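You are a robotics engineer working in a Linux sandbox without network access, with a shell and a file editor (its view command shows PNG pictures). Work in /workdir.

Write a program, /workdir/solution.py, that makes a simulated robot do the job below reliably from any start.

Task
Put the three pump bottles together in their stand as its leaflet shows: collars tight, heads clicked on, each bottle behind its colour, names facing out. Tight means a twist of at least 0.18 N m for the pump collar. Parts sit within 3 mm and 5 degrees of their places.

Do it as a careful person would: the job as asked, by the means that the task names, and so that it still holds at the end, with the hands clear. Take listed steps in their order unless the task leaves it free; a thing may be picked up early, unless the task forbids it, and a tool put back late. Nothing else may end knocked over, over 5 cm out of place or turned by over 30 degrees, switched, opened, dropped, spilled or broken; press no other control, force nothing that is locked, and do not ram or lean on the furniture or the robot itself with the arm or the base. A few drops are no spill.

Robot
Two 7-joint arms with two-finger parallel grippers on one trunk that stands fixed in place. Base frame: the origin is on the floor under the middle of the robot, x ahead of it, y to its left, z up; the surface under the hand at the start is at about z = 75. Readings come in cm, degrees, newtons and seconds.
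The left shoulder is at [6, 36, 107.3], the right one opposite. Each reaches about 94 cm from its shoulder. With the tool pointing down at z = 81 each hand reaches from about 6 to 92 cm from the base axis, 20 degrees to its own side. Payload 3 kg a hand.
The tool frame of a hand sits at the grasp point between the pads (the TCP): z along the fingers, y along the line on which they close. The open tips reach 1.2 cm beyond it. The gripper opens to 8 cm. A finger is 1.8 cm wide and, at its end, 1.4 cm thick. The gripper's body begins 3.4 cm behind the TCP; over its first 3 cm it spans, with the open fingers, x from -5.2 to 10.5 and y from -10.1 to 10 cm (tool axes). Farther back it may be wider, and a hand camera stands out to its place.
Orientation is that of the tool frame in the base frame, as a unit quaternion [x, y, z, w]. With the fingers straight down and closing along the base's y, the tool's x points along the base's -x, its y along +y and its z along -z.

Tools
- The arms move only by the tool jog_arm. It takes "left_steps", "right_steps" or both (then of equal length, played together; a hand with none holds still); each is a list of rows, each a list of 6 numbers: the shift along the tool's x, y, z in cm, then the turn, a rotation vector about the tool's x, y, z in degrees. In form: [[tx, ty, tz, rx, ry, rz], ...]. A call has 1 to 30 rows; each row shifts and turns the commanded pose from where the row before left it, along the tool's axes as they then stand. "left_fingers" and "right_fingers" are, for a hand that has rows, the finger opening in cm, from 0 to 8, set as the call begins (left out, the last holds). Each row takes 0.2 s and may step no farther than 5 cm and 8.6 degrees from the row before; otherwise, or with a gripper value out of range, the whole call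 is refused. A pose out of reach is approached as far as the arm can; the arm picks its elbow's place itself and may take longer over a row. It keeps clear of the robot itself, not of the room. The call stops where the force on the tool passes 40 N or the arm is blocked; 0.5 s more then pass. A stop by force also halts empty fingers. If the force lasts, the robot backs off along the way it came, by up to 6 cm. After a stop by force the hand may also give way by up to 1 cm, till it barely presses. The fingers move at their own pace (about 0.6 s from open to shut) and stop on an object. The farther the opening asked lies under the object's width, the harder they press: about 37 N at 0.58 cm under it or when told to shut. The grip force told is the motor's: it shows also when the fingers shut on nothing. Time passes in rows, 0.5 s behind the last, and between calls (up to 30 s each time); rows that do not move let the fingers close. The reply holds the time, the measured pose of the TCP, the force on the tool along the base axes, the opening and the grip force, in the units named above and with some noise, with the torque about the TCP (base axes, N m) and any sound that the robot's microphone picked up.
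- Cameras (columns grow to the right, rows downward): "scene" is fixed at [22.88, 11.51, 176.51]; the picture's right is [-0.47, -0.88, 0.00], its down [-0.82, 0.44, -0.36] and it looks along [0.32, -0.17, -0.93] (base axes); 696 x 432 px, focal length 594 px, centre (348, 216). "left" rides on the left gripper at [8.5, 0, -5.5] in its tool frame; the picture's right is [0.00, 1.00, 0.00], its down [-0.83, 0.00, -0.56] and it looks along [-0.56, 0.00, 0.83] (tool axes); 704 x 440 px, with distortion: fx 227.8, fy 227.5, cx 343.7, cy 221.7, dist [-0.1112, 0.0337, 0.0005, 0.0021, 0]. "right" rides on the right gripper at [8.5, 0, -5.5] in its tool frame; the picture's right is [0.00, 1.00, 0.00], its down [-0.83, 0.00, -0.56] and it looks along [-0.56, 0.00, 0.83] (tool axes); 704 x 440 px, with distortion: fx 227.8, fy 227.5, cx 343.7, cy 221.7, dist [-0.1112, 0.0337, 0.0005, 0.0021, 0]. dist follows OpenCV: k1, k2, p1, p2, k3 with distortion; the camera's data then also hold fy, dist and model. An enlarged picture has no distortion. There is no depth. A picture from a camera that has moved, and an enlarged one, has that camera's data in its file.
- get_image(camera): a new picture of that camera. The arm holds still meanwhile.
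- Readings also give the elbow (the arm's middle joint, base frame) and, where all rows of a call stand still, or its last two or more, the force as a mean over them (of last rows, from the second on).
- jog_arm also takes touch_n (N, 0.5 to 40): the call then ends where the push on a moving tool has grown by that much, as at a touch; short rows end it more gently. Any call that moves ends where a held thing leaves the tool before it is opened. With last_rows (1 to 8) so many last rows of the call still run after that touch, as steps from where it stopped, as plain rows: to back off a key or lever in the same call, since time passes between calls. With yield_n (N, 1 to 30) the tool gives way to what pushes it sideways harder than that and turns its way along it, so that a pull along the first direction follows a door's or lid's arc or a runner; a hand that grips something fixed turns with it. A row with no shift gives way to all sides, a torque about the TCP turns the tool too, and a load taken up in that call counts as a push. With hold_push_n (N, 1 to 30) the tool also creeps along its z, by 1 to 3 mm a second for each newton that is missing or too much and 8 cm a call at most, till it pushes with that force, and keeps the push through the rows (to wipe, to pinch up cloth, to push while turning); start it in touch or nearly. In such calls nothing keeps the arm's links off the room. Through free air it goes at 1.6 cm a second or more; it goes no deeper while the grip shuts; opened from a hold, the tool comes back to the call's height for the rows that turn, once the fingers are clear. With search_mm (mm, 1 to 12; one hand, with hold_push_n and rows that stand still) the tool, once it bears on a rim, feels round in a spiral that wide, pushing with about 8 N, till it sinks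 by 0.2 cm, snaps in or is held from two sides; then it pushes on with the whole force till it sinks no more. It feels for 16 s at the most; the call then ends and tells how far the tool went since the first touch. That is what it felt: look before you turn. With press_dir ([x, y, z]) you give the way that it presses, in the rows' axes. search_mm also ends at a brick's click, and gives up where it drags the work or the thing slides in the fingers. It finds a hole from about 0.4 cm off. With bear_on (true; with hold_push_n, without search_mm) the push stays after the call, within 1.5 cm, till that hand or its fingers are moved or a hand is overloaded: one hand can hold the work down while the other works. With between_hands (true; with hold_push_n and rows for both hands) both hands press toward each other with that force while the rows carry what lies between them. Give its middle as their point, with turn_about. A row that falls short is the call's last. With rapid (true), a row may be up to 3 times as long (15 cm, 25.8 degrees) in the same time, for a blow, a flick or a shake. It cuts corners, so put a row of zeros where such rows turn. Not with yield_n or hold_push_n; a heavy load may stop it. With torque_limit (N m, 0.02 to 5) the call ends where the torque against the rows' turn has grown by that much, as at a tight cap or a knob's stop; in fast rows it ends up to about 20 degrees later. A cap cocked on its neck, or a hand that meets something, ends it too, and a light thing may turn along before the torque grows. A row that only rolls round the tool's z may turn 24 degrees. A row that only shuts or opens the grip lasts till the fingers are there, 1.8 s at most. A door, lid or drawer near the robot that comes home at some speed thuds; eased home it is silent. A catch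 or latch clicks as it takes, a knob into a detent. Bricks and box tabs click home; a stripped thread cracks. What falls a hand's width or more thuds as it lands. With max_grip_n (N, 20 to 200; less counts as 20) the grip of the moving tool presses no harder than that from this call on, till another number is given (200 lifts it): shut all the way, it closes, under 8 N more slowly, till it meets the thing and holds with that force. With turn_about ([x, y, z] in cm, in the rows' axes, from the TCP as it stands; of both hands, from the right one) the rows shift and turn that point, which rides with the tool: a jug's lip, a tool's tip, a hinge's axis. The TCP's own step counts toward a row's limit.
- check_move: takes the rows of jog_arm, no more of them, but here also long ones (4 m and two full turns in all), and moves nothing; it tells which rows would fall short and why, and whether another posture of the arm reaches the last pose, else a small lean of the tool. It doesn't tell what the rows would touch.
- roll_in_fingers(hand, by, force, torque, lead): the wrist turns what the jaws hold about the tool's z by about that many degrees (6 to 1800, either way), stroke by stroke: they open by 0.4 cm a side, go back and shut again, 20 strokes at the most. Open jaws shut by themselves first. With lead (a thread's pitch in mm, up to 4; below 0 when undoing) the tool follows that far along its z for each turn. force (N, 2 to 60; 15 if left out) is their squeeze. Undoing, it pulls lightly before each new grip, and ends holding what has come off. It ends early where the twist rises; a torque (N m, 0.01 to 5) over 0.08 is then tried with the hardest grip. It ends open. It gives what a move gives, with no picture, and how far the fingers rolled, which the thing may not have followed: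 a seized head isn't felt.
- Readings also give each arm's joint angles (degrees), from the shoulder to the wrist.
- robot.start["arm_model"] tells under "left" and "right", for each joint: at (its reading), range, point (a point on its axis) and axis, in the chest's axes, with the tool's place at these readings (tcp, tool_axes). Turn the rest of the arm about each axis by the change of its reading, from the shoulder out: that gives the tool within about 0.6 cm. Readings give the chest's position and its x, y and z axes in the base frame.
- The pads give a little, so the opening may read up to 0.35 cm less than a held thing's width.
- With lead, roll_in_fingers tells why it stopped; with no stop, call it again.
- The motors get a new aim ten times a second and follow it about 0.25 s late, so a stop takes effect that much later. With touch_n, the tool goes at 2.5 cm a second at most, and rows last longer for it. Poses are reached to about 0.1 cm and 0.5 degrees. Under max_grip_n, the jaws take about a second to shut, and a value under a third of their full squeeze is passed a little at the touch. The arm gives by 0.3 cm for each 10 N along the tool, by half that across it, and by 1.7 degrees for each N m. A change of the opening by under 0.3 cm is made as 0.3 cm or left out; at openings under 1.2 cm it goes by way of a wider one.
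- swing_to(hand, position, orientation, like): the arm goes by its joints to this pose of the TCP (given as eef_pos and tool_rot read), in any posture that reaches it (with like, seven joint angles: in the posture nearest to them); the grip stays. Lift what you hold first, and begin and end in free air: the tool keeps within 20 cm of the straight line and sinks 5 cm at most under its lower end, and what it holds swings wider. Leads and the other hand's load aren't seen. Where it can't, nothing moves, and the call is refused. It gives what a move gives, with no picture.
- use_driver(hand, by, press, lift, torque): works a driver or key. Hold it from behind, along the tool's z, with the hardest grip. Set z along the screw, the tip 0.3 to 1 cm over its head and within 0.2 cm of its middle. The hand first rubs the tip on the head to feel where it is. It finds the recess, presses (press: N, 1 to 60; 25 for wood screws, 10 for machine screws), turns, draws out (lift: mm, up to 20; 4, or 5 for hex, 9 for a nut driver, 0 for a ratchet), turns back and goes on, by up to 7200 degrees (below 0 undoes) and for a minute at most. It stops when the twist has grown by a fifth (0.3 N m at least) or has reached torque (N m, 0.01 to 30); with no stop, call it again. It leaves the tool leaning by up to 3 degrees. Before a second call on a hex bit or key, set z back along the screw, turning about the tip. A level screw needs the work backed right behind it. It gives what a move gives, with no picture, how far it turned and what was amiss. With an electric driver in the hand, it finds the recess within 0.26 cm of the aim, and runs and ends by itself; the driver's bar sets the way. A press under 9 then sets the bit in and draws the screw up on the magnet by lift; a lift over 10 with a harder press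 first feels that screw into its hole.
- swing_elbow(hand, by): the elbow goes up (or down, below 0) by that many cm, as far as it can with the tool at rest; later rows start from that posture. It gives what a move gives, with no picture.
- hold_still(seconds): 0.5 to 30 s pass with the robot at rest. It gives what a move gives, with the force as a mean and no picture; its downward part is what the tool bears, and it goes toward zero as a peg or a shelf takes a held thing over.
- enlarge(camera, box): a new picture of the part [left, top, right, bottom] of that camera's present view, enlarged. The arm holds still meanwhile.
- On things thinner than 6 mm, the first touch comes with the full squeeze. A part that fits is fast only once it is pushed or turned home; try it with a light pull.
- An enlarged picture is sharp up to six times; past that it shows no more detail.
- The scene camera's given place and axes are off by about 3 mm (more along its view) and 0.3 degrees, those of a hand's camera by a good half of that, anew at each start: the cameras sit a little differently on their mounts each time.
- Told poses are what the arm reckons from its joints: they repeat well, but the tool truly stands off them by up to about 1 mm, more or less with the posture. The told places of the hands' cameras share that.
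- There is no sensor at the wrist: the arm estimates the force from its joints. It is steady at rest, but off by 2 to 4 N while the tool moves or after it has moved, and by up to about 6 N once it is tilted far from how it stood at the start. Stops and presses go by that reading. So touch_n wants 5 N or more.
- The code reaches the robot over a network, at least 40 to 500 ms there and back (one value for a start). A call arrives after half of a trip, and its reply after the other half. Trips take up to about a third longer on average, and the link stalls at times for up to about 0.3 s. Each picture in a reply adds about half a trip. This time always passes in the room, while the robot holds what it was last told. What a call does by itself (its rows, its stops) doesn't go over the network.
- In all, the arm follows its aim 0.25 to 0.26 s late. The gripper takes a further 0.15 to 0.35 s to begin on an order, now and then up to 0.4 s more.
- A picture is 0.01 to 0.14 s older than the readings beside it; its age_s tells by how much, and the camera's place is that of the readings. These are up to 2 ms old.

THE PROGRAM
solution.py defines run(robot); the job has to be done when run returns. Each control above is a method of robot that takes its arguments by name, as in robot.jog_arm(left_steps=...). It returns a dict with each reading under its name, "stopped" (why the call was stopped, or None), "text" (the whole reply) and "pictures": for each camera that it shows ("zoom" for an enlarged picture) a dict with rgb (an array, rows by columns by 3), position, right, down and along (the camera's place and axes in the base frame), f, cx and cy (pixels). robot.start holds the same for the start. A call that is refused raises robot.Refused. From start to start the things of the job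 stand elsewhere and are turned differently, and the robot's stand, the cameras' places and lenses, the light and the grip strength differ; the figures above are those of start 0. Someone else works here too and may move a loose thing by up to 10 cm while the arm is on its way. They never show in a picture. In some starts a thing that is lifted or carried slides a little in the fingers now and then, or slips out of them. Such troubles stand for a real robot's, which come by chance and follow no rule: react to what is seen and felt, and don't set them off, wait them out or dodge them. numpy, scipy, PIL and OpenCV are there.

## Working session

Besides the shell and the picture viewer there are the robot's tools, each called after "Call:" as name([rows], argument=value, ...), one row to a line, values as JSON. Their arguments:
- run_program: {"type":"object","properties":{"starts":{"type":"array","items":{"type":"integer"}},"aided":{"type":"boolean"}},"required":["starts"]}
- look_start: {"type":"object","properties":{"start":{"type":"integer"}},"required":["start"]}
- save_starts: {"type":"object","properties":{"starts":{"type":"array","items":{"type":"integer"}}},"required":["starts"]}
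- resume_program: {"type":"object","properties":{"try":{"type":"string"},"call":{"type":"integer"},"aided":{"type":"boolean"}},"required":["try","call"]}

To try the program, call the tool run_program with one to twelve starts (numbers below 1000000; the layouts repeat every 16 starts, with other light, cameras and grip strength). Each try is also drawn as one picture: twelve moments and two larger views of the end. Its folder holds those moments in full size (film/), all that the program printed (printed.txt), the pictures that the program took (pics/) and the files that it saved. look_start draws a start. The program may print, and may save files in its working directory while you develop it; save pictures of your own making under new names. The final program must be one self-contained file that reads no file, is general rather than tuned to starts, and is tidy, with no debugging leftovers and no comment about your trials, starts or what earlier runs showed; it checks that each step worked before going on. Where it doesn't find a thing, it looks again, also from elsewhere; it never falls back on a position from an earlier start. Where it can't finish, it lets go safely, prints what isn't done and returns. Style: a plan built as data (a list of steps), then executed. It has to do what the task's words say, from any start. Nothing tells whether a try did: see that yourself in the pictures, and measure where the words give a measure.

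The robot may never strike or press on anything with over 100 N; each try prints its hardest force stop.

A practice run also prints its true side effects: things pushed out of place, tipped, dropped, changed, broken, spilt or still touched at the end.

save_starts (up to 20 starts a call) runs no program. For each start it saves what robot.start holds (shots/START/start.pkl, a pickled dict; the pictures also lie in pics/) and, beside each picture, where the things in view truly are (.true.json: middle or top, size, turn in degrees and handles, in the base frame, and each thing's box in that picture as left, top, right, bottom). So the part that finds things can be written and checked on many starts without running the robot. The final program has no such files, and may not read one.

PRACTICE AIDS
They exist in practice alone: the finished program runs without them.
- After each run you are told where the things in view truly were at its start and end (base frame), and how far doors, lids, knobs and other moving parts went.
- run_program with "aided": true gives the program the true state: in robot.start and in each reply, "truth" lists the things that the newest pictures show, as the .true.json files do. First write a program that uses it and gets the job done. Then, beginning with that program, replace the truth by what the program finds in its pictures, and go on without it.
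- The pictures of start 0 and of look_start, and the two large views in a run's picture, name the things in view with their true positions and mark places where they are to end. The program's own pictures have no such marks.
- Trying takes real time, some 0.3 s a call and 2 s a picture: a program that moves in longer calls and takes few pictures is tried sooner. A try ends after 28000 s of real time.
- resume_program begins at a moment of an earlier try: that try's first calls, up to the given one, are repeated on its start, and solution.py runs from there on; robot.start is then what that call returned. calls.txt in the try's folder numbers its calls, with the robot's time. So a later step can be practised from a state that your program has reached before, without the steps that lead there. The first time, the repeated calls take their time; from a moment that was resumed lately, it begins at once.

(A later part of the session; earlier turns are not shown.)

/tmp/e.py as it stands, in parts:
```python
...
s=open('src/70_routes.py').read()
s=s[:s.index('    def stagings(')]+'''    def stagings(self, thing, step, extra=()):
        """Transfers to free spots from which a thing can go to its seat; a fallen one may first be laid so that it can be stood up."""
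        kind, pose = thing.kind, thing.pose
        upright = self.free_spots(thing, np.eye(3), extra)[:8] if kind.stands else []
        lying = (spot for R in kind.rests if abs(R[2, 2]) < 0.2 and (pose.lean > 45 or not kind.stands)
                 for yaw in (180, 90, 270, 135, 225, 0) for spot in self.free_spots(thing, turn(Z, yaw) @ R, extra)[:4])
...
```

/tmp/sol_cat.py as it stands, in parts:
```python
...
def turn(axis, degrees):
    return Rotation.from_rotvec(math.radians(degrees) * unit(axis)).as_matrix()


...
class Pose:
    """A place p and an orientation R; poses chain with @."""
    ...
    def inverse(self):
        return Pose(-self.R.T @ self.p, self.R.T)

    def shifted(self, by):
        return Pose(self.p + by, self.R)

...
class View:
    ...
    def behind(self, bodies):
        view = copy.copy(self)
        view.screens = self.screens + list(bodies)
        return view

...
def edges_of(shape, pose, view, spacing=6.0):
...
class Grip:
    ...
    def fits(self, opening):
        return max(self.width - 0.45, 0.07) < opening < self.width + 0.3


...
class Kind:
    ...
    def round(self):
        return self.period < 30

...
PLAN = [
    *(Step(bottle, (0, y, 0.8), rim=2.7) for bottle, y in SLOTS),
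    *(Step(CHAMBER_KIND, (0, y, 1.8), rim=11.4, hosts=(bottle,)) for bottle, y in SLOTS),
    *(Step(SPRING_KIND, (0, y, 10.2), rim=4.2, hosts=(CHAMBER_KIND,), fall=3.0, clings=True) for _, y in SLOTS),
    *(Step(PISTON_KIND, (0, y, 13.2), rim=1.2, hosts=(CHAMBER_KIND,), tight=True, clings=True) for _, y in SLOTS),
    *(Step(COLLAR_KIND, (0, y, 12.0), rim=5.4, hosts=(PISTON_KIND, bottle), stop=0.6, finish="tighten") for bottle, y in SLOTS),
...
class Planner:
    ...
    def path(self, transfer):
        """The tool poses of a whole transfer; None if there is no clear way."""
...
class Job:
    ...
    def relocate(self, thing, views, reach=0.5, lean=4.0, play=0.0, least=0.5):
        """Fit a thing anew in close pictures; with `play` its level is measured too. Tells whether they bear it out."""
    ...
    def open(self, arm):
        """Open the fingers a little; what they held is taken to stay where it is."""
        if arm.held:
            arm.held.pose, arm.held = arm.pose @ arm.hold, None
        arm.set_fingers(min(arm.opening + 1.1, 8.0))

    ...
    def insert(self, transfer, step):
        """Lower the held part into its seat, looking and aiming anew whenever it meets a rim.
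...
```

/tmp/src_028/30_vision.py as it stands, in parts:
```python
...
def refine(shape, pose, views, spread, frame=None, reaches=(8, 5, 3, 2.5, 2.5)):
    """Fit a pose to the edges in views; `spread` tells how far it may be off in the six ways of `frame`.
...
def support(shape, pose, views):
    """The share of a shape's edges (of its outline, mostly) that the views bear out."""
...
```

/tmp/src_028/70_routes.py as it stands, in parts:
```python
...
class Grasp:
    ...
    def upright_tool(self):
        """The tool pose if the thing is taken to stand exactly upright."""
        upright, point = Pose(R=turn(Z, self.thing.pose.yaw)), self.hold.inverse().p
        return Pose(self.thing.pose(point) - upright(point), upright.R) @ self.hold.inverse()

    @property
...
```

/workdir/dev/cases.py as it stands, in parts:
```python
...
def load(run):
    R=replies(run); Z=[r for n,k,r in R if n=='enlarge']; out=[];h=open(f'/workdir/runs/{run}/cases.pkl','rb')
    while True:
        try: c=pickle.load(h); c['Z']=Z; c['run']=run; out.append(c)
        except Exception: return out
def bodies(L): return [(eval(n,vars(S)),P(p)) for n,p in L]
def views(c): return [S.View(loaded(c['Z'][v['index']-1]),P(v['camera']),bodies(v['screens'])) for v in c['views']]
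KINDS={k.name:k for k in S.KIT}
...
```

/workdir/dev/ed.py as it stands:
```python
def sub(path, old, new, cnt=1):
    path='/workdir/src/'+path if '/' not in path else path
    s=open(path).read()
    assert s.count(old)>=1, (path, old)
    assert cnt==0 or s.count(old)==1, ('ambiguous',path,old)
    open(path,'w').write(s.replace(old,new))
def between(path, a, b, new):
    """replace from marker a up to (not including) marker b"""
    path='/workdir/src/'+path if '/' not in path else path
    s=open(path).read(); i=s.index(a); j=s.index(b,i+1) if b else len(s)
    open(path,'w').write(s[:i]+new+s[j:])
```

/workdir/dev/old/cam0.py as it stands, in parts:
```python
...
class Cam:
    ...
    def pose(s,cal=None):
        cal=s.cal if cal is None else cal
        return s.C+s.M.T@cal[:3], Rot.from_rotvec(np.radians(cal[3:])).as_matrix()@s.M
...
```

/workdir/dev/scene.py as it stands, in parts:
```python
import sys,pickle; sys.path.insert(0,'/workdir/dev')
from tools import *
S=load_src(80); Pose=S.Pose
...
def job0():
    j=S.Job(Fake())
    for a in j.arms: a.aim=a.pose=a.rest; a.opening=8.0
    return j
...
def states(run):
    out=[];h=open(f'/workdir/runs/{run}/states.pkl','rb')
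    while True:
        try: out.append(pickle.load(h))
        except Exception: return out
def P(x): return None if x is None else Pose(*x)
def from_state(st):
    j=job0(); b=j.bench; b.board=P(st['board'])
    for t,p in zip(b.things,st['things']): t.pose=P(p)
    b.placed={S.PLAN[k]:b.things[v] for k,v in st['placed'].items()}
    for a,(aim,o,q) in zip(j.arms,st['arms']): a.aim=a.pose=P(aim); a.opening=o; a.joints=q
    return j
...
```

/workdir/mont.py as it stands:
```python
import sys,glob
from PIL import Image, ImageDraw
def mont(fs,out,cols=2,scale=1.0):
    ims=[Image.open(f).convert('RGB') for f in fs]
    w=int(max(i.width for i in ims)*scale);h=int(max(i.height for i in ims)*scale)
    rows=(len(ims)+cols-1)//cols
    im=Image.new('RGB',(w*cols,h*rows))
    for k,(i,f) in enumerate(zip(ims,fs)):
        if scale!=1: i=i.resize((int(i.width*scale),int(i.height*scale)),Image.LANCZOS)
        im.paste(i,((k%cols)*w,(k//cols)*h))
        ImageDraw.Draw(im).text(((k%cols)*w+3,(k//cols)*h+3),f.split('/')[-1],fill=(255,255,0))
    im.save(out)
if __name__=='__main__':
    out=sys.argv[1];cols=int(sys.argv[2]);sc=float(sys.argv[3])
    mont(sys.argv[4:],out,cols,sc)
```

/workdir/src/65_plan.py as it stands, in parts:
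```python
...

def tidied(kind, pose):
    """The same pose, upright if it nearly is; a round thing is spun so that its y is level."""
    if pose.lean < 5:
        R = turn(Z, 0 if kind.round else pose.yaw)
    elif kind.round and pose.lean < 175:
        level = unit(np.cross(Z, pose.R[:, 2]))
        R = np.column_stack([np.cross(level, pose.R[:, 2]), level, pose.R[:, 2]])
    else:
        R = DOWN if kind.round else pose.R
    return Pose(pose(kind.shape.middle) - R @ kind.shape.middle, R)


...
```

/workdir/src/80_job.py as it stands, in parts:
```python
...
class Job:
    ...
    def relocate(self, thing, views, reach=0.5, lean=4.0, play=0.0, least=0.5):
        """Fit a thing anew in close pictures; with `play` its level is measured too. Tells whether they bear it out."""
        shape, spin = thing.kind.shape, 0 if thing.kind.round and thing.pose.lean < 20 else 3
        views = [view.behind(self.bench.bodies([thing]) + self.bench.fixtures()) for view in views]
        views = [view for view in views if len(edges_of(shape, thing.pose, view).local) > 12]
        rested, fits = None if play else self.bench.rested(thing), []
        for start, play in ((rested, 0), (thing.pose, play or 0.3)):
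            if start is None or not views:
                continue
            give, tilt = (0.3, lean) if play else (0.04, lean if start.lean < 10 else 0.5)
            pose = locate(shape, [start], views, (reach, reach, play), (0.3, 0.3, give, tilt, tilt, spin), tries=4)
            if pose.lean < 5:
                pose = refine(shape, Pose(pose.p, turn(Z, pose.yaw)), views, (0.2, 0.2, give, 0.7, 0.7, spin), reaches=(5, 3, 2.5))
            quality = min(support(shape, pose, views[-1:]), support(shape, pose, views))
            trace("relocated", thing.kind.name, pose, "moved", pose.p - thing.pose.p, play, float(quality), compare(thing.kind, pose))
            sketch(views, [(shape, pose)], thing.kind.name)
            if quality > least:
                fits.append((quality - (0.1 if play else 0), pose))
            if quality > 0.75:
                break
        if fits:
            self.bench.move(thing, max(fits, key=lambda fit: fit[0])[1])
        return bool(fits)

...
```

View /workdir/v/a.png

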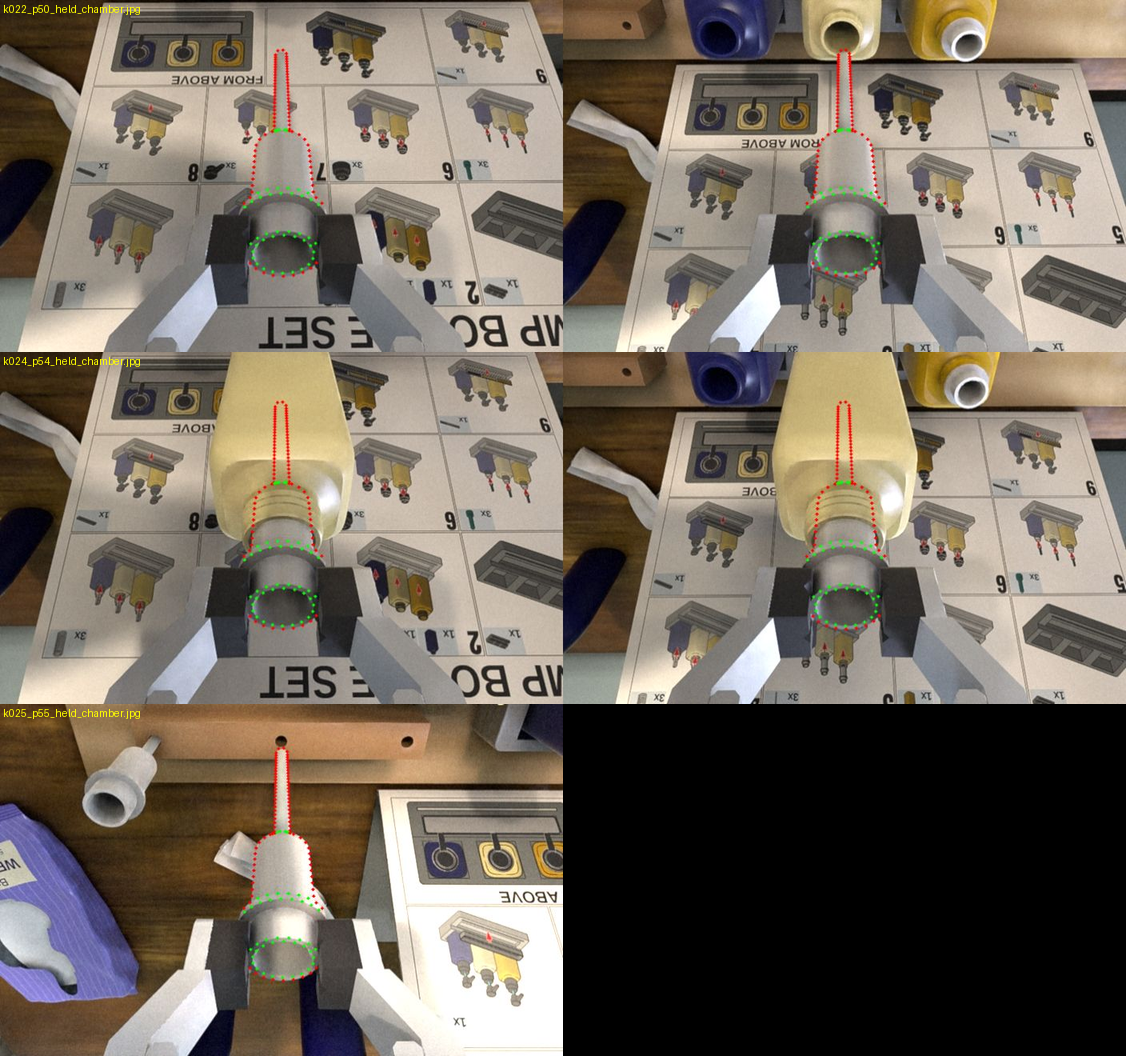

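```bash
cd /workdir; f(){ echo "== $1"; grep -m$3 "TROUBLE" -B$2 -A$4 runs/028_start$1/log.txt | cut -c1-210 | grep -v -E "settled|press"; }; f 120 8 1 2; f 118 9 3 6
```

```text
== 120
[642 p119 733s] transfer collar <[ 61.96 -26.47  76.21] yaw 0.0 lean 0.0> right cost 0.00 open 5.10 height 0.00
[643 p119 733s] route right [[68.6, -16.4, 97.8], [64.4, -24.0, 97.8], [64.4, -24.0, 85.8]] 45
[648 p120 739s] route right [[64.4, -24.0, 87.8], [62.0, -26.5, 87.8], [62.0, -26.5, 81.8]] 45
[653 p121 743s] relocated collar <[ 61.98 -26.53  76.16] yaw 0.0 lean 0.1> moved [ 0.02 -0.05 -0.05] 0 0.86 
[658 p121 750s] gripped collar 3.30 [-0.7  1.3 -0.6]
[660 p121 752s] route right [[62.0, -26.5, 97.0], [74.3, 0.0, 100.5]] 15
[662 p121 755s] stop right stopped in row 6 (right hand): the held thing left the tool; the commanded pose is now the [ 68.43 -12.56  98.66] for [ 74.29   0.04 100.46] [-0.9  0.1  0.3]
[662 p121 755s] TROUBLE tighten the collar (left) the right arm stopped: stopped in row 6 (right hand): the held thing left the tool; the commanded pose is now the measured one
[662 p121 755s] STEP tighten the collar (left)
[662 p121 755s] route right [[65.0, -14.0, 104.2]] 0
== 118
[236 p50 290s] inserted chamber height -0.09 end 0.00 [-1.3 -0.4  1.7] 
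[238 p50 293s] route right [[73.4, 0.9, 95.4], [42.0, -47.0, 110.0]] 0
[241 p50 298s] route left [[73.4, 5.9, 94.9]] 0
[244 p51 303s] route left [[73.4, 0.9, 93.4]] 0
[247 p52 305s] relocated cream bottle <[73.97  0.94 77.08] yaw 1.1 lean 0.2> moved [ 0.49 -0.02  0.03] 0 0.34 
[247 p52 305s] relocated cream bottle <[73.85  0.96 77.16] yaw 0.0 lean 0.5> moved [ 0.37 -0.01  0.11] 0.30 0.53 
[247 p52 305s] relocated chamber <[73.49  0.97 78.01] yaw -0.0 lean 0.3> moved [-0.27 -0.04 -0.15] 1.50 0.87 
[247 p52 305s] CHECK put in the chamber (middle) <[-0.27 -0.04 -0.15] yaw -0.0 lean 0.7> spin 0.00
[247 p52 305s] TROUBLE put in the chamber (middle) the chamber does not sit in its place
[247 p52 305s] STEP put in the chamber (middle)
[247 p52 305s] route left [[73.4, 0.9, 95.6], [68.3, 6.7, 104.2]] 0
[250 p53 310s] route left [[60.4, 14.0, 104.2]] 0
[252 p54 311s] route left [[69.9, 28.0, 104.2]] 0
[254 p55 312s] route left [[60.4, 38.0, 104.2]] 0
[256 p56 315s] route left [[42.0, 52.0, 110.0]] 0
--
[804 p144 995s] relocated collar <[ 65.08 -22.24  76.07] yaw 0.0 lean 0.1> moved [ 0.12  0.02 -0.16] 0 0.86 
[812 p144 1005s] gripped collar 3.36 [-0.7 -0.8  0. ]
[814 p144 1006s] route right [[65.1, -22.2, 91.0], [73.5, -4.1, 100.2]] 0
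[819 p146 1011s] route right [[73.5, 0.9, 98.7]] 0
[823 p148 1013s] hold collar kept [-0.07 -0.02  0.01] 0.30 slid [-0.09 -0.01  0.03] 0.32 [0.91 0.91] 
[823 p148 1013s] relocated piston <[73.6   0.95 89.27] yaw -0.0 lean 0.5> moved [ 0.06 -0.02  0.07] 0 0.93 
[823 p148 1013s] relocated cream bottle <[74.02  0.96 77.01] yaw 3.6 lean 0.1> moved [ 0.47 -0.07  0.1 ] 0 0.48 
[823 p148 1013s] relocated cream bottle <[74.03  0.96 77.  ] yaw 3.6 lean 0.1> moved [ 0.49 -0.07  0.1 ] 0.30 0.46 
[823 p148 1013s] TROUBLE tighten the collar (middle) the cream bottle is not where it was
[823 p148 1013s] STEP put in the cream bottle
[823 p148 1013s] route right [[66.8, -19.0, 97.0], [66.8, -19.0, 81.6]] 0
[826 p149 1019s] hold collar kept [-0.02 -0.    0.01] 0.08 slid [-0.02 -0.    0.01] 0.09 [0.93 0.93] 
[834 p149 1028s] route right [[66.8, -19.0, 84.1], [67.6, -5.2, 104.2]] 0
[837 p150 1031s] route right [[60.4, -12.0, 104.2]] 0
--
[943 p168 1226s] STEP tighten the collar (right)
[944 p168 1226s] transfer collar <[ 66.91 -31.63  76.19] yaw 0.0 lean 0.0> right cost 0.00 open 5.10 height 0.00
[945 p168 1226s] route right [[73.6, 0.9, 97.7], [72.9, -31.6, 97.7], [72.9, -31.6, 85.7]] 0
[950 p169 1234s] route right [[66.9, -31.6, 81.7]] 0
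[953 p170 1236s] relocated collar <[ 66.95 -31.52  76.1 ] yaw 0.0 lean 0.1> moved [ 0.05  0.11 -0.1 ] 0 0.89 
[961 p170 1246s] gripped collar 3.39 [ 0.6 -0.3  0.7]
[963 p170 1247s] route right [[67.0, -31.5, 83.1], [76.9, -6.4, 100.4]] 0
[965 p170 1249s] stop right stopped in row 7 (right hand): the held thing left the tool; the commanded pose is now the [ 73.11 -15.86  93.92] for [ 76.95  -6.38 100.4 ] [-1.7 -0.8  0.8]
[965 p170 1249s] TROUBLE tighten the collar (right) the right arm stopped: stopped in row 7 (right hand): the held thing left the tool; the commanded pose is now the measured one
[965 p170 1249s] STEP tighten the collar (right)
[966 p170 1251s] route right [[73.1, -15.9, 95.9], [67.6, -5.2, 104.3]] 0
[969 p171 1253s] route right [[60.4, -12.0, 104.3]] 0
[971 p172 1254s] route right [[69.9, -26.0, 104.3]] 0
[973 p173 1256s] route right [[60.4, -36.0, 104.3]] 0
[975 p174 1258s] route right [[42.0, -47.0, 110.0]] 0
```

```bash
cd /workdir; f(){ echo "== $1"; grep -m$3 "TROUBLE" -B$2 -A$4 runs/028_start$1/log.txt | cut -c1-210 | grep -v -E "settled|press"; }; f 114 9 2 1;  f 115 7 2 1; f 124 6 1 1
```

```text
== 114
[110 p28 147s] transfer blue bottle <[61.03 30.36 76.33] yaw -0.6 lean 0.0> left cost 0.00 open 4.32 height 0.00
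[111 p28 147s] route left [[58.7, -4.0, 94.0], [67.0, 30.3, 94.0], [67.0, 30.3, 93.0]] -1
[116 p29 155s] route left [[61.0, 30.4, 91.5]] -1
[119 p30 158s] relocated blue bottle <[61.19 30.25 76.14] yaw -3.2 lean 0.2> moved [ 0.16 -0.1  -0.19] 0 0.73 
[119 p30 158s] relocated blue bottle <[60.9  30.27 76.05] yaw -2.7 lean 0.6> moved [-0.13 -0.08 -0.28] 0.30 0.92 
[124 p30 165s] gripped blue bottle 2.65 [ 0.4 -0.6 -0.7]
[126 p30 166s] route left [[61.0, 30.3, 104.8], [64.7, -11.4, 104.8], [64.7, -11.4, 96.4]] 0
[127 p30 168s] stop left stopped in row 4 (left hand): the held thing left the tool; the commanded pose is now the  [ 61.02  30.25 100.29] for [ 61.03  30.26 104.83] [ 0.  -0.5 -2.2]
[127 p30 168s] TROUBLE put in the blue bottle the left arm stopped: stopped in row 4 (left hand): the held thing left the tool; the commanded pose is now the measured one
[127 p30 168s] STEP put in the blue bottle
--
[1165 p197 1592s] inserted name strip height -0.06 end 0.00 [-0.6 -1.   3.1] 
[1168 p197 1595s] route left [[50.9, 11.2, 85.1]] 90
[1171 p198 1598s] route left [[50.9, 5.2, 83.6]] 90
[1175 p199 1600s] route left [[50.9, 5.2, 99.6], [47.9, -4.1, 99.6], [47.9, -4.1, 88.2]] 0
[1180 p200 1610s] relocated stand <[58.62 -4.09 76.17] yaw -0.1 lean 0.5> moved [-0.03  0.01  0.  ] 0 0.85 
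[1180 p200 1610s] names -1.00 1.63
[1180 p200 1610s] relocated name strip <[51.21 -3.98 77.64] yaw -0.1 lean 0.4> moved [ 0.33  0.11 -0.17] 0.75 0.94 
[1180 p200 1610s] CHECK put in the name strip <[ 0.33  0.11 -0.17] yaw 0.0 lean 0.7> spin 0.01
[1180 p200 1610s] TROUBLE put in the name strip the name strip does not sit in its place
[1180 p200 1610s] STEP put in the name strip
== 115
[712 p126 828s] inserted collar height 1.02 end 0.60 [ 0.3 -2.  -0.6] 
[714 p126 830s] route right [[69.5, -4.0, 100.4]] 0
[718 p128 833s] route right [[63.5, -4.0, 98.9]] 0
[722 p130 835s] hold collar kept [-0.09 -0.01  0.01] 2.85 slid [-0.1  -0.01  0.02] 2.93 [0.91 0.91] 
[722 p130 835s] relocated piston <[63.58 -4.07 89.36] yaw 0.0 lean 0.6> moved [-0.05 -0.04  0.01] 0 0.94 
[722 p130 835s] relocated cream bottle <[64.01 -4.01 76.95] yaw 0.0 lean 0.2> moved [ 0.45 -0.03 -0.03] 0 0.40 
[722 p130 835s] relocated cream bottle <[64.01 -4.07 76.82] yaw 0.2 lean 0.2> moved [ 0.46 -0.09 -0.17] 0.30 0.44 
[722 p130 835s] TROUBLE tighten the collar (middle) the cream bottle is not where it was
[722 p130 835s] STEP put in the cream bottle
--
[1010 p173 1300s] route right [[69.7, -4.0, 98.8]] 0
[1013 p174 1302s] route right [[63.7, -4.0, 97.3]] 0
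[1016 p175 1304s] relocated collar <[63.73 -4.04 88.1 ] yaw 0.1 lean 0.2> moved [ 0.04 -0.   -0.02] 0 0.85 
[1016 p175 1304s] relocated head <[63.77 -4.01 92.54] yaw -0.4 lean 0.5> moved [0.04 0.04 0.09] 1.05 0.90 
[1016 p175 1304s] CHECK click on the head (middle) <[0.04 0.04 0.09] yaw -0.4 lean 0.4> spin -0.44
[1016 p175 1304s] STEP click on the head (right)
[1016 p175 1304s] TROUBLE click on the head (right) neither hand can take the head
[1016 p175 1304s] STEP click on the head (right)
== 124
[406 p81 513s] route left [[42.0, 52.0, 110.0]] 0
[408 p81 538s] stage spring <[31.21 11.85 75.51] yaw -12.0 lean 88.5> to <[45.95  6.01 76.9 ] yaw -180.0 lean 90.0> right 6.30
[409 p81 538s] route right [[26.9, 12.8, 83.3], [26.9, 12.8, 80.5]] 168
[413 p82 546s] route right [[32.7, 11.5, 79.0]] 168
[416 p83 548s] relocated spring <[31.57 11.82 75.67] yaw -12.0 lean 89.9> moved [ 0.37 -0.03  0.17] 0 0.68 
[416 p83 548s] relocated spring <[31.47 11.84 75.56] yaw -11.7 lean 88.7> moved [ 0.27 -0.    0.05] 0.30 0.69 
[416 p83 548s] TROUBLE put in the spring (right) there is no room to take the spring
[416 p83 548s] STEP put in the spring (right)
```

```bash
cd /workdir; python3 mont.py v/a.png 1 0.8 $(ls runs/028_start118/k*_p52_cream* | head -1) $(ls runs/028_start118/k*_p148_cream* | head -1) $(ls runs/028_start115/k*_p130_cream* | head -1); sed -n '/^def edge_scores/,$p' src/30_vision.py; cat dev/cases.py
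```

```text
def edge_scores(shape, pose, shifts, views, blur):
    """The edge support of a pose after each of many small shifts."""
    total, weight = np.zeros(len(shifts)), 1e-6
    for view in views:
        edges = edges_of(shape, pose, view, spacing=3.0 * blur)
        every = len(edges.local) // 200 + 1
        weights = np.where(edges.outline[::every], 1.0, 0.6)
        pixels = view.project(pose(edges.local[::every]) + shifts[:, None])
        total += contrast(view, pixels, edges.normals[::every], blur) @ weights
        weight += weights.sum()
    return total / weight


def find_edges(view, edges, reach):
    """Along each normal, the offset in pixels of the most likely edge, and its clarity."""
    blur = 1.0 if reach < 7 else 2.0
    steps = np.arange(-math.ceil(reach) - 2, math.ceil(reach) + 3.0)
    tangents = edges.normals[:, ::-1] * (1, -1)
    line = edges.pixels[:, None] + steps[:, None] * edges.normals[:, None]
    profile = np.mean([view.colours(line + s * tangents[:, None], blur) for s in (-1.5, 0, 1.5)], axis=0)
    slope = np.sqrt(((profile[:, 2:] - profile[:, :-2]) ** 2).mean(axis=2)) / 2
    left, middle, right = slope[:, :-2], slope[:, 1:-1], slope[:, 2:]
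    peaks = np.where((middle >= left) & (middle > right), middle, 0)
    best = (peaks * np.exp(-(steps[2:-2] / reach) ** 2)).argmax(axis=1)
    a, b, c, peak = (part[np.arange(len(best)), best] for part in (left, middle, right, peaks))
    offsets = steps[2:-2][best] + np.clip(0.5 * (a - c) / np.minimum(a - 2 * b + c, -1e-6), -0.5, 0.5)
    strength = np.maximum(peak * math.hypot(blur, 1) - 0.8, 0) / (profile.mean(axis=(1, 2)) + 25)
    return offsets, strength / (strength + 0.04)


def twisted(pose, twist, frame):
    """The pose shifted (cm) and turned (degrees) along the axes of a frame, about its origin."""
    return pose.turned(frame.R @ twist[3:], np.linalg.norm(twist[3:]), frame.p).shifted(frame.R @ twist[:3])


def edge_slopes(view, points, normals, frame):
    """Pixels that edge points move along their normals for each cm and degree of a twist."""
    local = (points - view.camera.p) @ view.camera.R
    depth = local[:, 2:]
    pull = np.hstack([normals, -(normals * local[:, :2]).sum(axis=1, keepdims=True) / depth]) * view.f / depth
    pull = pull @ view.camera.R.T
    return np.hstack([pull @ frame.R, np.radians(np.cross(points - frame.p, pull)) @ frame.R])


def refine(shape, pose, views, spread, frame=None, reaches=(8, 5, 3, 2.5, 2.5)):
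    """Fit a pose to the edges in views; `spread` tells how far it may be off in the six ways of `frame`.

    A seventh unknown lets the whole outline swell a little, so that this isn't taken for a change of distance.
    """
    frame = frame or Pose(pose(shape.middle), pose.R)
    stiffness = np.diag(1 / np.maximum([*spread, 0.015], 1e-4) ** 2)
    start, twist = pose, np.zeros(7)
    for reach in reaches:
        slopes, offsets, clarity = [], [], []
        for view in views:
            edges = edges_of(shape, pose, view)
            if len(edges.local):
                offset, clear = find_edges(view, edges, reach)
                swell = edges.outline * view.scale(pose(shape.middle))
                slopes.append(np.column_stack([edge_slopes(view, pose(edges.local), edges.normals, frame), swell]))
                offsets.append(offset - swell * twist[6])
                clarity.append(clear)
        if not slopes:
            break
        slopes, offsets, clarity = np.vstack(slopes), np.concatenate(offsets), np.concatenate(clarity)
        step = np.zeros(7)
        for _ in range(4):
            weights = 0.2 * clarity / (1 + ((offsets - slopes @ step) / (0.35 * reach)) ** 2)
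            weighted = slopes.T * weights
            step = np.linalg.solve(weighted @ slopes + stiffness, weighted @ offsets - stiffness @ twist)
        twist += step
        pose = twisted(start, twist[:6], frame)
    return pose


def support(shape, pose, views):
    """The share of a shape's edges (of its outline, mostly) that the views bear out."""
    total, weight = 0.0, 1e-6
    for view in views:
        edges = edges_of(shape, pose, view)
        if len(edges.local):
            slack = max(1.0, 0.03 * view.scale(pose(shape.middle)))
            clear = np.max([contrast(view, edges.pixels + s * slack * edges.normals, edges.normals, 1.0)
                            for s in (-1, -0.5, 0, 0.5, 1)], axis=0)
            weights = np.where(edges.outline, 1.0, 0.4)
            total += np.clip(clear / 0.5, 0, 1) @ weights
            weight += weights.sum()
    return total / weight


def locate(shape, poses, views, reach, spread, tries=1, axes=np.eye(3)):
    """Fit a shape near one of some poses, each of which may be off by `reach` cm along three axes; `spread` goes by these too."""
    scale = max(view.scale(poses[0](shape.middle)) for view in views)
    blur = float(np.clip(round(max(reach) * scale / 12), 1, 4))
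    step = max(1.3 * blur / scale, max(reach) / 15)
    shifts = step * np.array(list(product(*(range(-round(r / step), round(r / step) + 1) for r in reach)))) @ axes.T
    scores = np.array([edge_scores(shape, pose, shifts, views, blur) for pose in poses])
    scores *= 1 - 0.1 * np.linalg.norm(shifts, axis=1) / max(reach)
    fits = []
    for _ in range(tries):
        which, shift = np.unravel_index(scores.argmax(), scores.shape)
        start = poses[which].shifted(shifts[shift])
        fits.append(refine(shape, start, views, spread, Pose(start(shape.middle), axes), (3 + 3 * blur, 3 + blur, 3, 2.5)))
        scores[which, np.linalg.norm(shifts - shifts[shift], axis=1) < 0.22] = 0
    return max(fits, key=lambda pose: support(shape, pose, views)) if tries > 1 else fits[0]
from scene import *
def load(run):
    R=replies(run); Z=[r for n,k,r in R if n=='enlarge']; out=[];h=open(f'/workdir/runs/{run}/cases.pkl','rb')
    while True:
        try: c=pickle.load(h); c['Z']=Z; c['run']=run; out.append(c)
        except Exception: return out
def bodies(L): return [(eval(n,vars(S)),P(p)) for n,p in L]
def views(c): return [S.View(loaded(c['Z'][v['index']-1]),P(v['camera']),bodies(v['screens'])) for v in c['views']]
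KINDS={k.name:k for k in S.KIT}
_N={'amber bottle':'refill bottle','cream bottle':'refill bottle','blue bottle':'refill bottle','drip tray':'drip tray','name strip':'name strip'}
def true_of(c,pose):
    kind=KINDS[c['kind']]; m=pose(kind.shape.middle); tt=[t for t in c['truth'] or [] if t['name']==_N.get(kind.name,'pump '+kind.name)]
    if not tt: return None
    t=min(tt,key=lambda t:np.linalg.norm(m-t['centre'])); return t if np.linalg.norm(m-t['centre'])<1.5 else None
```

View /workdir/v/a.png

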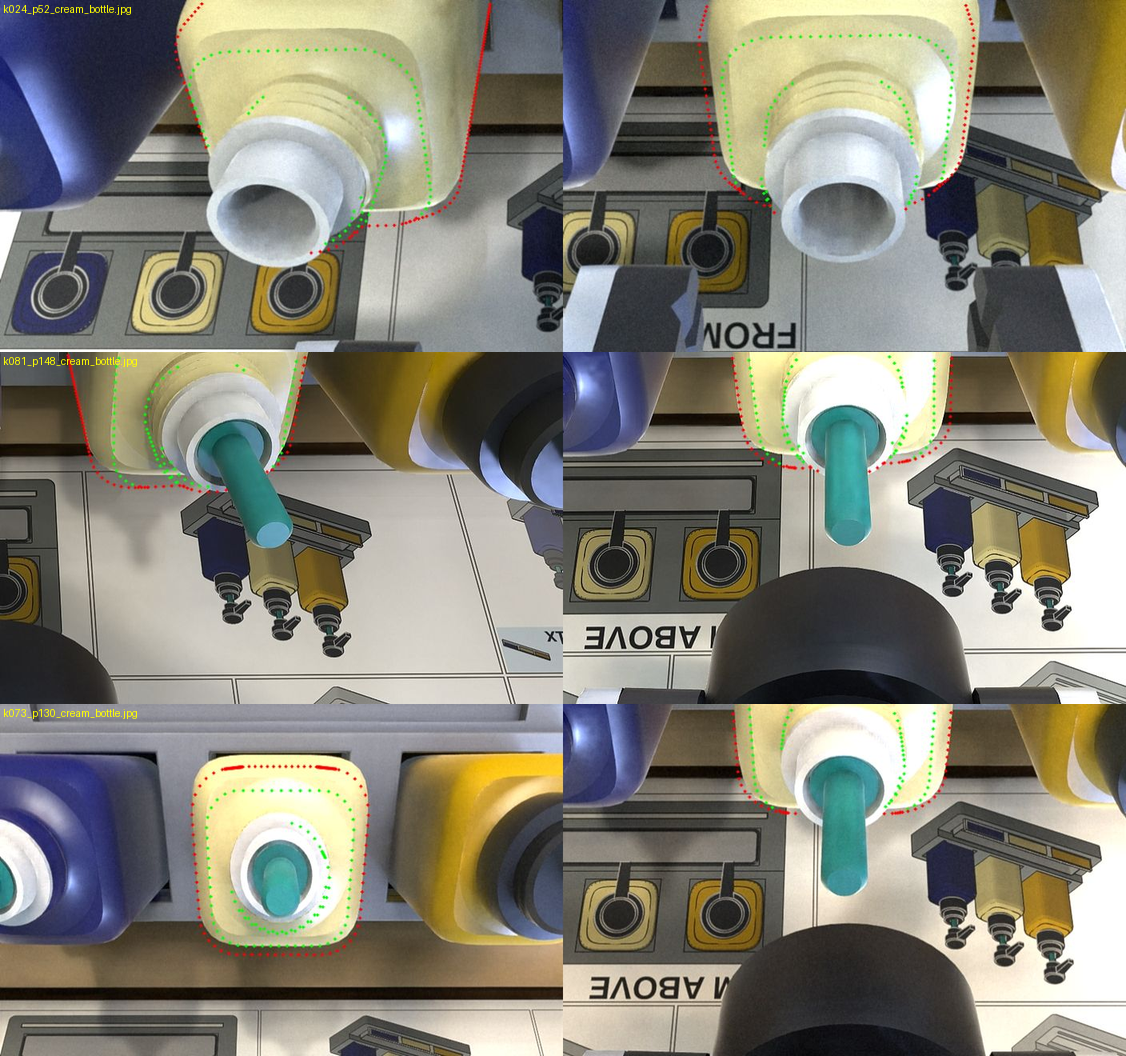

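```bash
cd /workdir; cat > /tmp/e3.py <<'EOF'
import sys; sys.path.insert(0,'/workdir/dev')
from ed import *
between('src/30_vision.py','    fits = []\n    for _ in range(tries):',None,'''    fits = [refine(shape, poses[0], views, spread, Pose(poses[0](shape.middle), axes), (5, 4, 3, 2.5))] if tries > 1 else []
    for _ in range(tries):
        which, shift = np.unravel_index(scores.argmax(), scores.shape)
        start = poses[which].shifted(shifts[shift])
        fits.append(refine(shape, start, views, spread, Pose(start(shape.middle), axes), (3 + 3 * blur, 3 + blur, 3, 2.5)))
        scores[which, np.linalg.norm(shifts - shifts[shift], axis=1) < 0.22] = 0
    return max(fits, key=lambda pose: support(shape, pose, views)) if tries > 1 else fits[0]
''')
sub('src/30_vision.py','''`spread` goes by these too."""''','''`spread` goes by these too.

    With several tries, the first pose as it stands is tried as well.
    """''')
EOF
python3 /tmp/e3.py; ls dev; cat dev/t_reloc*.py | head -50
```

```text
calls.py
cases.py
drops.py
ed.py
holds.py
ik.py
lag.py
old
rec.py
scene.py
slides.py
sum.py
t_fall.py
t_fall2.py
t_plan.py
t_search.py
t_search2.py
tools.py
ts.sh
x_drop.py
x_empty.py
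x_survey.py
x_tray.pycat: 'dev/t_reloc*.py': No such file or directory
```

```bash
cd /workdir; cat > dev/t_reloc.py <<'EOF'
"""replay recorded relocate calls: t_reloc.py KIND RUN..."""
from cases import *
import io,contextlib
def replay(c):
    j=job0(); b=j.bench; st=[s for s in states(c['run']) if s['n']<=c['n']][-1]; j=from_state(st); b=j.bench
    kind=KINDS[c['kind']]; pose=P(c['pose'])
    cand=[t for t in b.things if t.kind is kind]
    th=min(cand,key=lambda t:np.linalg.norm(t.pose.p-pose.p) if t.pose else 3); th.pose=pose
    if c['caller']=='check' and th not in b.placed.values() and th is not b.stand: b.placed[S.PLAN[st['tag'][1]]]=th
    others=bodies(c['others']); b.bodies=lambda but=():others; b.fixtures=lambda:[]
    log=[]; S.trace=lambda *a:log.append(a); S.compare=lambda *a:''
    ok=j.relocate(th,views(c),**c['kw'])
    return ok,th.pose.p-pose.p,[round(a[6],2) for a in log]
if __name__=='__main__':
  for run in sys.argv[2:]:
    for c in load(run):
        if c['what']=='relocate' and c['kind'] in sys.argv[1].split(','):
            ok,d,q=replay(c); print(run[-8:],c['n'],c['kind'],c['caller'],ok,d.round(2),q,flush=True)
EOF
(./py dev/t_reloc.py "cream bottle" 028_start115 > /tmp/a.txt 2>&1 & ./py dev/t_reloc.py "cream bottle" 028_start118 > /tmp/b.txt 2>&1; wait); cat /tmp/a.txt /tmp/b.txt; python3 mont.py v/a.png 1 0.8 runs/028_start114/k*_p200_*
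```

```text
start115 78 cream bottle take True [ 0.01  0.03 -0.26] [0.91]
start115 112 cream bottle check True [-0.02 -0.01  0.11] [0.89]
start115 226 cream bottle find_hosts True [-0.07 -0.02 -0.15] [0.92]
start115 243 cream bottle check True [ 0.05 -0.06 -0.01] [0.82]
start115 705 cream bottle find_hosts True [-0.15  0.15  0.08] [0.51, 0.61]
start115 722 cream bottle find_hosts False [0. 0. 0.] [0.4, 0.44]
start115 759 cream bottle check True [ 0.   -0.03  0.02] [0.88]
start115 788 cream bottle find_hosts True [-0.04 -0.    0.07] [0.83]
start115 832 cream bottle check True [-0.02  0.02 -0.05] [0.94]
start118 74 cream bottle take True [ 0.01 -0.02 -0.11] [0.91]
start118 110 cream bottle check True [-0.09  0.03  0.06] [0.88]
start118 230 cream bottle find_hosts True [-0.11 -0.08 -0.02] [0.94]
start118 247 cream bottle check True [ 0.28 -0.01  0.07] [0.59, 0.53]
start118 290 cream bottle find_hosts True [-0.3   0.13 -0.21] [0.91]
start118 304 cream bottle check False [0. 0. 0.] [0.26, 0.27]
start118 823 cream bottle find_hosts False [0. 0. 0.] [0.47, 0.46]
start118 859 cream bottle check True [-0.04  0.    0.05] [0.85]
start118 887 cream bottle find_hosts True [ 0.07 -0.01  0.1 ] [0.72, 0.69]
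start118 943 cream bottle check True [-0.06  0.07 -0.03] [0.88]
```

View /workdir/v/a.png

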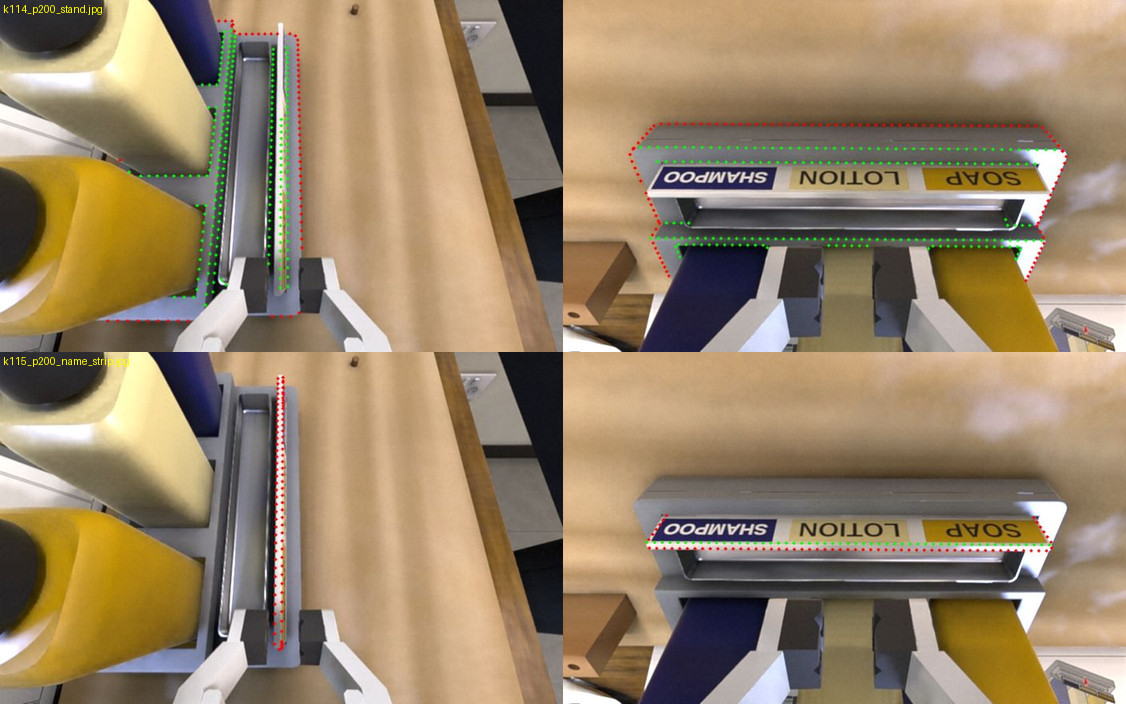

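```bash
cd /workdir; cat > /tmp/t4.py <<'EOF'
from cases import *
for run,ns,xy in(('028_start115',(705,722,788,243),(63.65,-4.03)),('028_start118',(247,304,823,887),(73.6,0.97))):
    for c in load(run):
        if c['what']=='relocate' and c['kind']=='cream bottle' and c['n'] in ns:
            vs=[v.behind(bodies(c['others'])) for v in views(c)]
            print(run,c['n'],'prior',P(c['pose']).p.round(2))
            for dx in(-0.2,-0.1,0,0.1,0.2,0.3,0.45):
                pose=Pose((xy[0]+dx,xy[1],77.0)); e=[S.edges_of(S.BOTTLE,pose,v) for v in vs]
                print('   ',dx,[round(S.support(S.BOTTLE,pose,[v]),2) for v in vs],[(int(k.outline.sum()),int((~k.outline).sum())) for k in e] if dx==0 else '')
EOF
./py /tmp/t4.py; cat > dev/checks.py <<'EOF'
import sys,re,glob,numpy as np,collections
D=collections.defaultdict(list)
for f in glob.glob(f'/workdir/runs/{sys.argv[1]}*/log.txt'):
    for l in open(f):
        m=re.search(r'CHECK (?:put in|tighten|click on) the (\w+ ?\w*?)(?: \(\w+\))? <\[(.*?)\] yaw \S+ lean (\S+)> spin (\S+)',l)
        if m: D[m[1].split()[-1]].append([*map(float,m[2].split()),float(m[3]),float(m[4])])
for k,v in D.items():
    v=np.array(v); lat=np.hypot(v[:,0],v[:,1])
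    print(k,len(v),'lat',np.sort(lat)[-4:].round(2),'z',np.sort(v[:,2])[[0,1,len(v)//2,-2,-1]].round(2),'lean',np.sort(v[:,3])[-3:],'spin',np.sort(abs(v[:,4]))[-3:])
EOF
python3 dev/checks.py 028
```

```text
028_start115 243 prior [63.67 -3.95 76.94]
    -0.2 [np.float64(0.45), np.float64(0.58)] 
    -0.1 [np.float64(0.6), np.float64(0.63)] 
    0 [np.float64(0.81), np.float64(0.78)] [(271, 187), (101, 159)]
    0.1 [np.float64(0.93), np.float64(0.78)] 
    0.2 [np.float64(0.52), np.float64(0.82)] 
    0.3 [np.float64(0.35), np.float64(0.81)] 
    0.45 [np.float64(0.35), np.float64(0.69)] 
028_start115 705 prior [63.7  -4.13 76.9 ]
    -0.2 [np.float64(0.45), np.float64(0.62)] 
    -0.1 [np.float64(0.62), np.float64(0.68)] 
    0 [np.float64(0.88), np.float64(0.77)] [(108, 150), (72, 107)]
    0.1 [np.float64(0.79), np.float64(0.78)] 
    0.2 [np.float64(0.46), np.float64(0.84)] 
    0.3 [np.float64(0.45), np.float64(0.58)] 
    0.45 [np.float64(0.28), np.float64(0.47)] 
028_start115 722 prior [63.55 -3.98 76.98]
    -0.2 [np.float64(0.48), np.float64(0.6)] 
    -0.1 [np.float64(0.66), np.float64(0.63)] 
    0 [np.float64(0.88), np.float64(0.8)] [(108, 151), (71, 100)]
    0.1 [np.float64(0.84), np.float64(0.84)] 
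    0.2 [np.float64(0.34), np.float64(0.82)] 
    0.3 [np.float64(0.33), np.float64(0.58)] 
    0.45 [np.float64(0.28), np.float64(0.47)] 
028_start115 788 prior [63.73 -3.98 76.93]
    -0.2 [np.float64(0.52), np.float64(0.56)] 
    -0.1 [np.float64(0.63), np.float64(0.61)] 
    0 [np.float64(0.9), np.float64(0.78)] [(222, 152), (71, 94)]
    0.1 [np.float64(0.94), np.float64(0.82)] 
    0.2 [np.float64(0.49), np.float64(0.82)] 
    0.3 [np.float64(0.34), np.float64(0.56)] 
    0.45 [np.float64(0.28), np.float64(0.52)] 
028_start118 247 prior [73.48  0.96 77.04]
    -0.2 [np.float64(0.42), np.float64(0.34)] 
    -0.1 [np.float64(0.57), np.float64(0.36)] 
    0 [np.float64(0.77), np.float64(0.49)] [(140, 156), (102, 157)]
    0.1 [np.float64(0.78), np.float64(0.51)] 
    0.2 [np.float64(0.71), np.float64(0.52)] 
    0.3 [np.float64(0.59), np.float64(0.48)] 
    0.45 [np.float64(0.53), np.float64(0.45)] 
028_start118 304 prior [73.53  1.04 77.03]
    -0.2 [np.float64(0.58), np.float64(0.56)] 
    -0.1 [np.float64(0.64), np.float64(0.64)] 
    0 [np.float64(0.8), np.float64(0.79)] [(130, 155), (101, 159)]
    0.1 [np.float64(0.75), np.float64(0.78)] 
    0.2 [np.float64(0.58), np.float64(0.8)] 
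    0.3 [np.float64(0.35), np.float64(0.71)] 
    0.45 [np.float64(0.28), np.float64(0.62)] 
028_start118 823 prior [73.55  1.03 76.91]
    -0.2 [np.float64(0.54), np.float64(0.53)] 
    -0.1 [np.float64(0.7), np.float64(0.68)] 
    0 [np.float64(0.86), np.float64(0.85)] [(93, 89), (71, 82)]
    0.1 [np.float64(0.9), np.float64(0.87)] 
    0.2 [np.float64(0.79), np.float64(0.7)] 
    0.3 [np.float64(0.65), np.float64(0.52)] 
    0.45 [np.float64(0.59), np.float64(0.46)] 
028_start118 887 prior [73.68  1.01 76.97]
    -0.2 [np.float64(0.69), np.float64(0.56)] 
    -0.1 [np.float64(0.75), np.float64(0.62)] 
    0 [np.float64(0.82), np.float64(0.7)] [(100, 160), (74, 153)]
    0.1 [np.float64(0.86), np.float64(0.74)] 
    0.2 [np.float64(0.81), np.float64(0.63)] 
    0.3 [np.float64(0.65), np.float64(0.53)] 
    0.45 [np.float64(0.44), np.float64(0.48)] 
bottle 38 lat [0.09 0.09 0.09 0.11] z [-0.12 -0.11 -0.02  0.11  0.11] lean [1.  1.1 1.3] spin [1.03 1.1  1.65]
chamber 35 lat [0.14 0.27 0.27 0.28] z [-0.17 -0.17  0.    0.03  0.04] lean [1.1 1.2 1.2] spin [0. 0. 0.]
spring 33 lat [0. 0. 0. 0.] z [0. 0. 0. 0. 0.] lean [0. 0. 0.] spin [0. 0. 0.]
piston 34 lat [0.14 0.14 0.14 0.15] z [-0.04 -0.03  0.07  0.12  1.08] lean [1.1 1.3 1.3] spin [0. 0. 0.]
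collar 32 lat [0.03 0.04 0.04 0.05] z [-0.25 -0.16 -0.1  -0.01  0.  ] lean [1. 1. 1.] spin [1.31 1.71 1.8 ]
head 35 lat [0.07 0.08 0.09 0.12] z [-0.04 -0.03  0.14  0.35  0.38] lean [0.8 1.2 1.2] spin [0.44 0.57 0.88]
tray 10 lat [0.12 0.13 0.14 0.15] z [-0.21 -0.12 -0.1  -0.02 -0.  ] lean [1.2 1.5 1.6] spin [0.23 0.43 0.44]
strip 11 lat [0.1  0.12 0.14 0.35] z [-0.17 -0.13 -0.12 -0.08 -0.07] lean [0.7 0.7 0.8] spin [0.12 0.13 0.16]
```

```bash
cd /workdir; cat > /tmp/e4.py <<'EOF'
import sys; sys.path.insert(0,'/workdir/dev')
from ed import *
sub('src/80_job.py','''                pose = refine(shape, Pose(pose.p, turn(Z, pose.yaw)), views, (0.2, 0.2, give, 0.7, 0.7, spin), reaches=(5, 3, 2.5))
''','''                pose = straightened(pose, np.vstack([edges_of(shape, start, view).local for view in views]).mean(axis=0))
                pose = refine(shape, pose, views, (0.2, 0.2, give, 0.7, 0.7, spin), reaches=(5, 3, 2.5))
''')
sub('src/65_plan.py','''def tidied(kind, pose):''','''def straightened(pose, point):
    """A pose set exactly upright, with one of its points kept in place."""
    upright = turn(Z, pose.yaw)
    return Pose(pose(point) - upright @ point, upright)


def tidied(kind, pose):''')
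sub('src/70_routes.py','''        upright, point = Pose(R=turn(Z, self.thing.pose.yaw)), self.hold.inverse().p
        return Pose(self.thing.pose(point) - upright(point), upright.R) @ self.hold.inverse()
''','''        return straightened(self.thing.pose, self.hold.inverse().p) @ self.hold.inverse()
''')
EOF
python3 /tmp/e4.py; (./py dev/t_reloc.py "cream bottle" 028_start115 > /tmp/a.txt 2>&1 & ./py dev/t_reloc.py "cream bottle" 028_start118 > /tmp/b.txt 2>&1; wait); cat /tmp/a.txt /tmp/b.txt; grep -E "CHECK (click|put in the piston)" runs/028*/log.txt | grep -E " (0\.[23][0-9]?|1\.0[0-9]) ?\] yaw" | cut -c1-150
```

```text
start115 78 cream bottle take True [ 0.01  0.03 -0.26] [0.91]
start115 112 cream bottle check True [ 0.03 -0.01  0.08] [0.9]
start115 226 cream bottle find_hosts True [-0.07 -0.02 -0.15] [0.92]
start115 243 cream bottle check True [ 0.05 -0.05 -0.01] [0.82]
start115 705 cream bottle find_hosts True [0.02 0.03 0.1 ] [0.8]
start115 722 cream bottle find_hosts True [ 0.24 -0.12 -0.01] [0.85]
start115 759 cream bottle check True [ 0.   -0.03  0.02] [0.89]
start115 788 cream bottle find_hosts True [-0.04 -0.    0.07] [0.83]
start115 832 cream bottle check True [ 0.01  0.02 -0.04] [0.94]
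start118 74 cream bottle take True [ 0.01 -0.02 -0.11] [0.91]
start118 110 cream bottle check True [-0.09  0.03  0.06] [0.88]
start118 230 cream bottle find_hosts True [-0.11 -0.08 -0.02] [0.94]
start118 247 cream bottle check True [0.26 0.02 0.  ] [0.81]
start118 290 cream bottle find_hosts True [-0.29  0.13 -0.21] [0.91]
start118 304 cream bottle check True [ 0.3  -0.13  0.01] [0.8]
start118 823 cream bottle find_hosts True [ 0.2  -0.07  0.11] [0.76]
start118 859 cream bottle check True [-0.04  0.    0.05] [0.85]
start118 887 cream bottle find_hosts True [-0.05 -0.04  0.1 ] [0.74, 0.74]
start118 943 cream bottle check True [-0.06  0.07 -0.04] [0.88]
runs/028_start113/log.txt:[979 p154 1705s] CHECK click on the head (middle) <[ 0.02 -0.01  0.26] yaw -0.6 lean 0.5> spin -0.57
runs/028_start113/log.txt:[1038 p162 1792s] CHECK click on the head (right) <[-0.01  0.01  0.38] yaw -0.3 lean 0.8> spin -0.29
runs/028_start113/log.txt:[1079 p166 1854s] CHECK click on the head (right) <[-0.04 -0.02  0.32] yaw 0.0 lean 0.5> spin 0.01
runs/028_start113/log.txt:[1123 p170 1920s] CHECK click on the head (right) <[-0.01 -0.02  0.31] yaw 0.3 lean 0.5> spin 0.29
runs/028_start113/log.txt:[1164 p174 1981s] CHECK click on the head (right) <[-0.   -0.01  0.29] yaw 0.3 lean 0.7> spin 0.27
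runs/028_start116/log.txt:[999 p162 1321s] CHECK click on the head (right) <[0.02 0.06 0.35] yaw 0.0 lean 0.1> spin 0.00
runs/028_start119/log.txt:[1029 p167 1621s] CHECK click on the head (right) <[0.01 0.08 0.22] yaw -0.3 lean 0.3> spin -0.34
runs/028_start120/log.txt:[608 p115 699s] CHECK put in the piston (right) <[-0.1   0.02  1.08] yaw -0.0 lean 1.1> spin 0.00
runs/028_start121/log.txt:[1003 p162 1289s] CHECK click on the head (right) <[-0.01 -0.01  0.22] yaw -0.2 lean 0.3> spin -0.22
runs/028_start127/log.txt:[911 p146 1259s] CHECK click on the head (left) <[-0.01  0.04  0.24] yaw 0.2 lean 0.4> spin 0.16
runs/028_start127/log.txt:[970 p154 1332s] CHECK click on the head (middle) <[-0.01  0.    0.35] yaw 0.2 lean 0.2> spin 0.16
runs/028_start127/log.txt:[1015 p158 1392s] CHECK click on the head (middle) <[0.04 0.01 0.28] yaw 0.1 lean 0.2> spin 0.08
runs/028_start127/log.txt:[1100 p169 1501s] CHECK click on the head (right) <[-0.01  0.01  0.3 ] yaw 0.1 lean 0.3> spin 0.13
```

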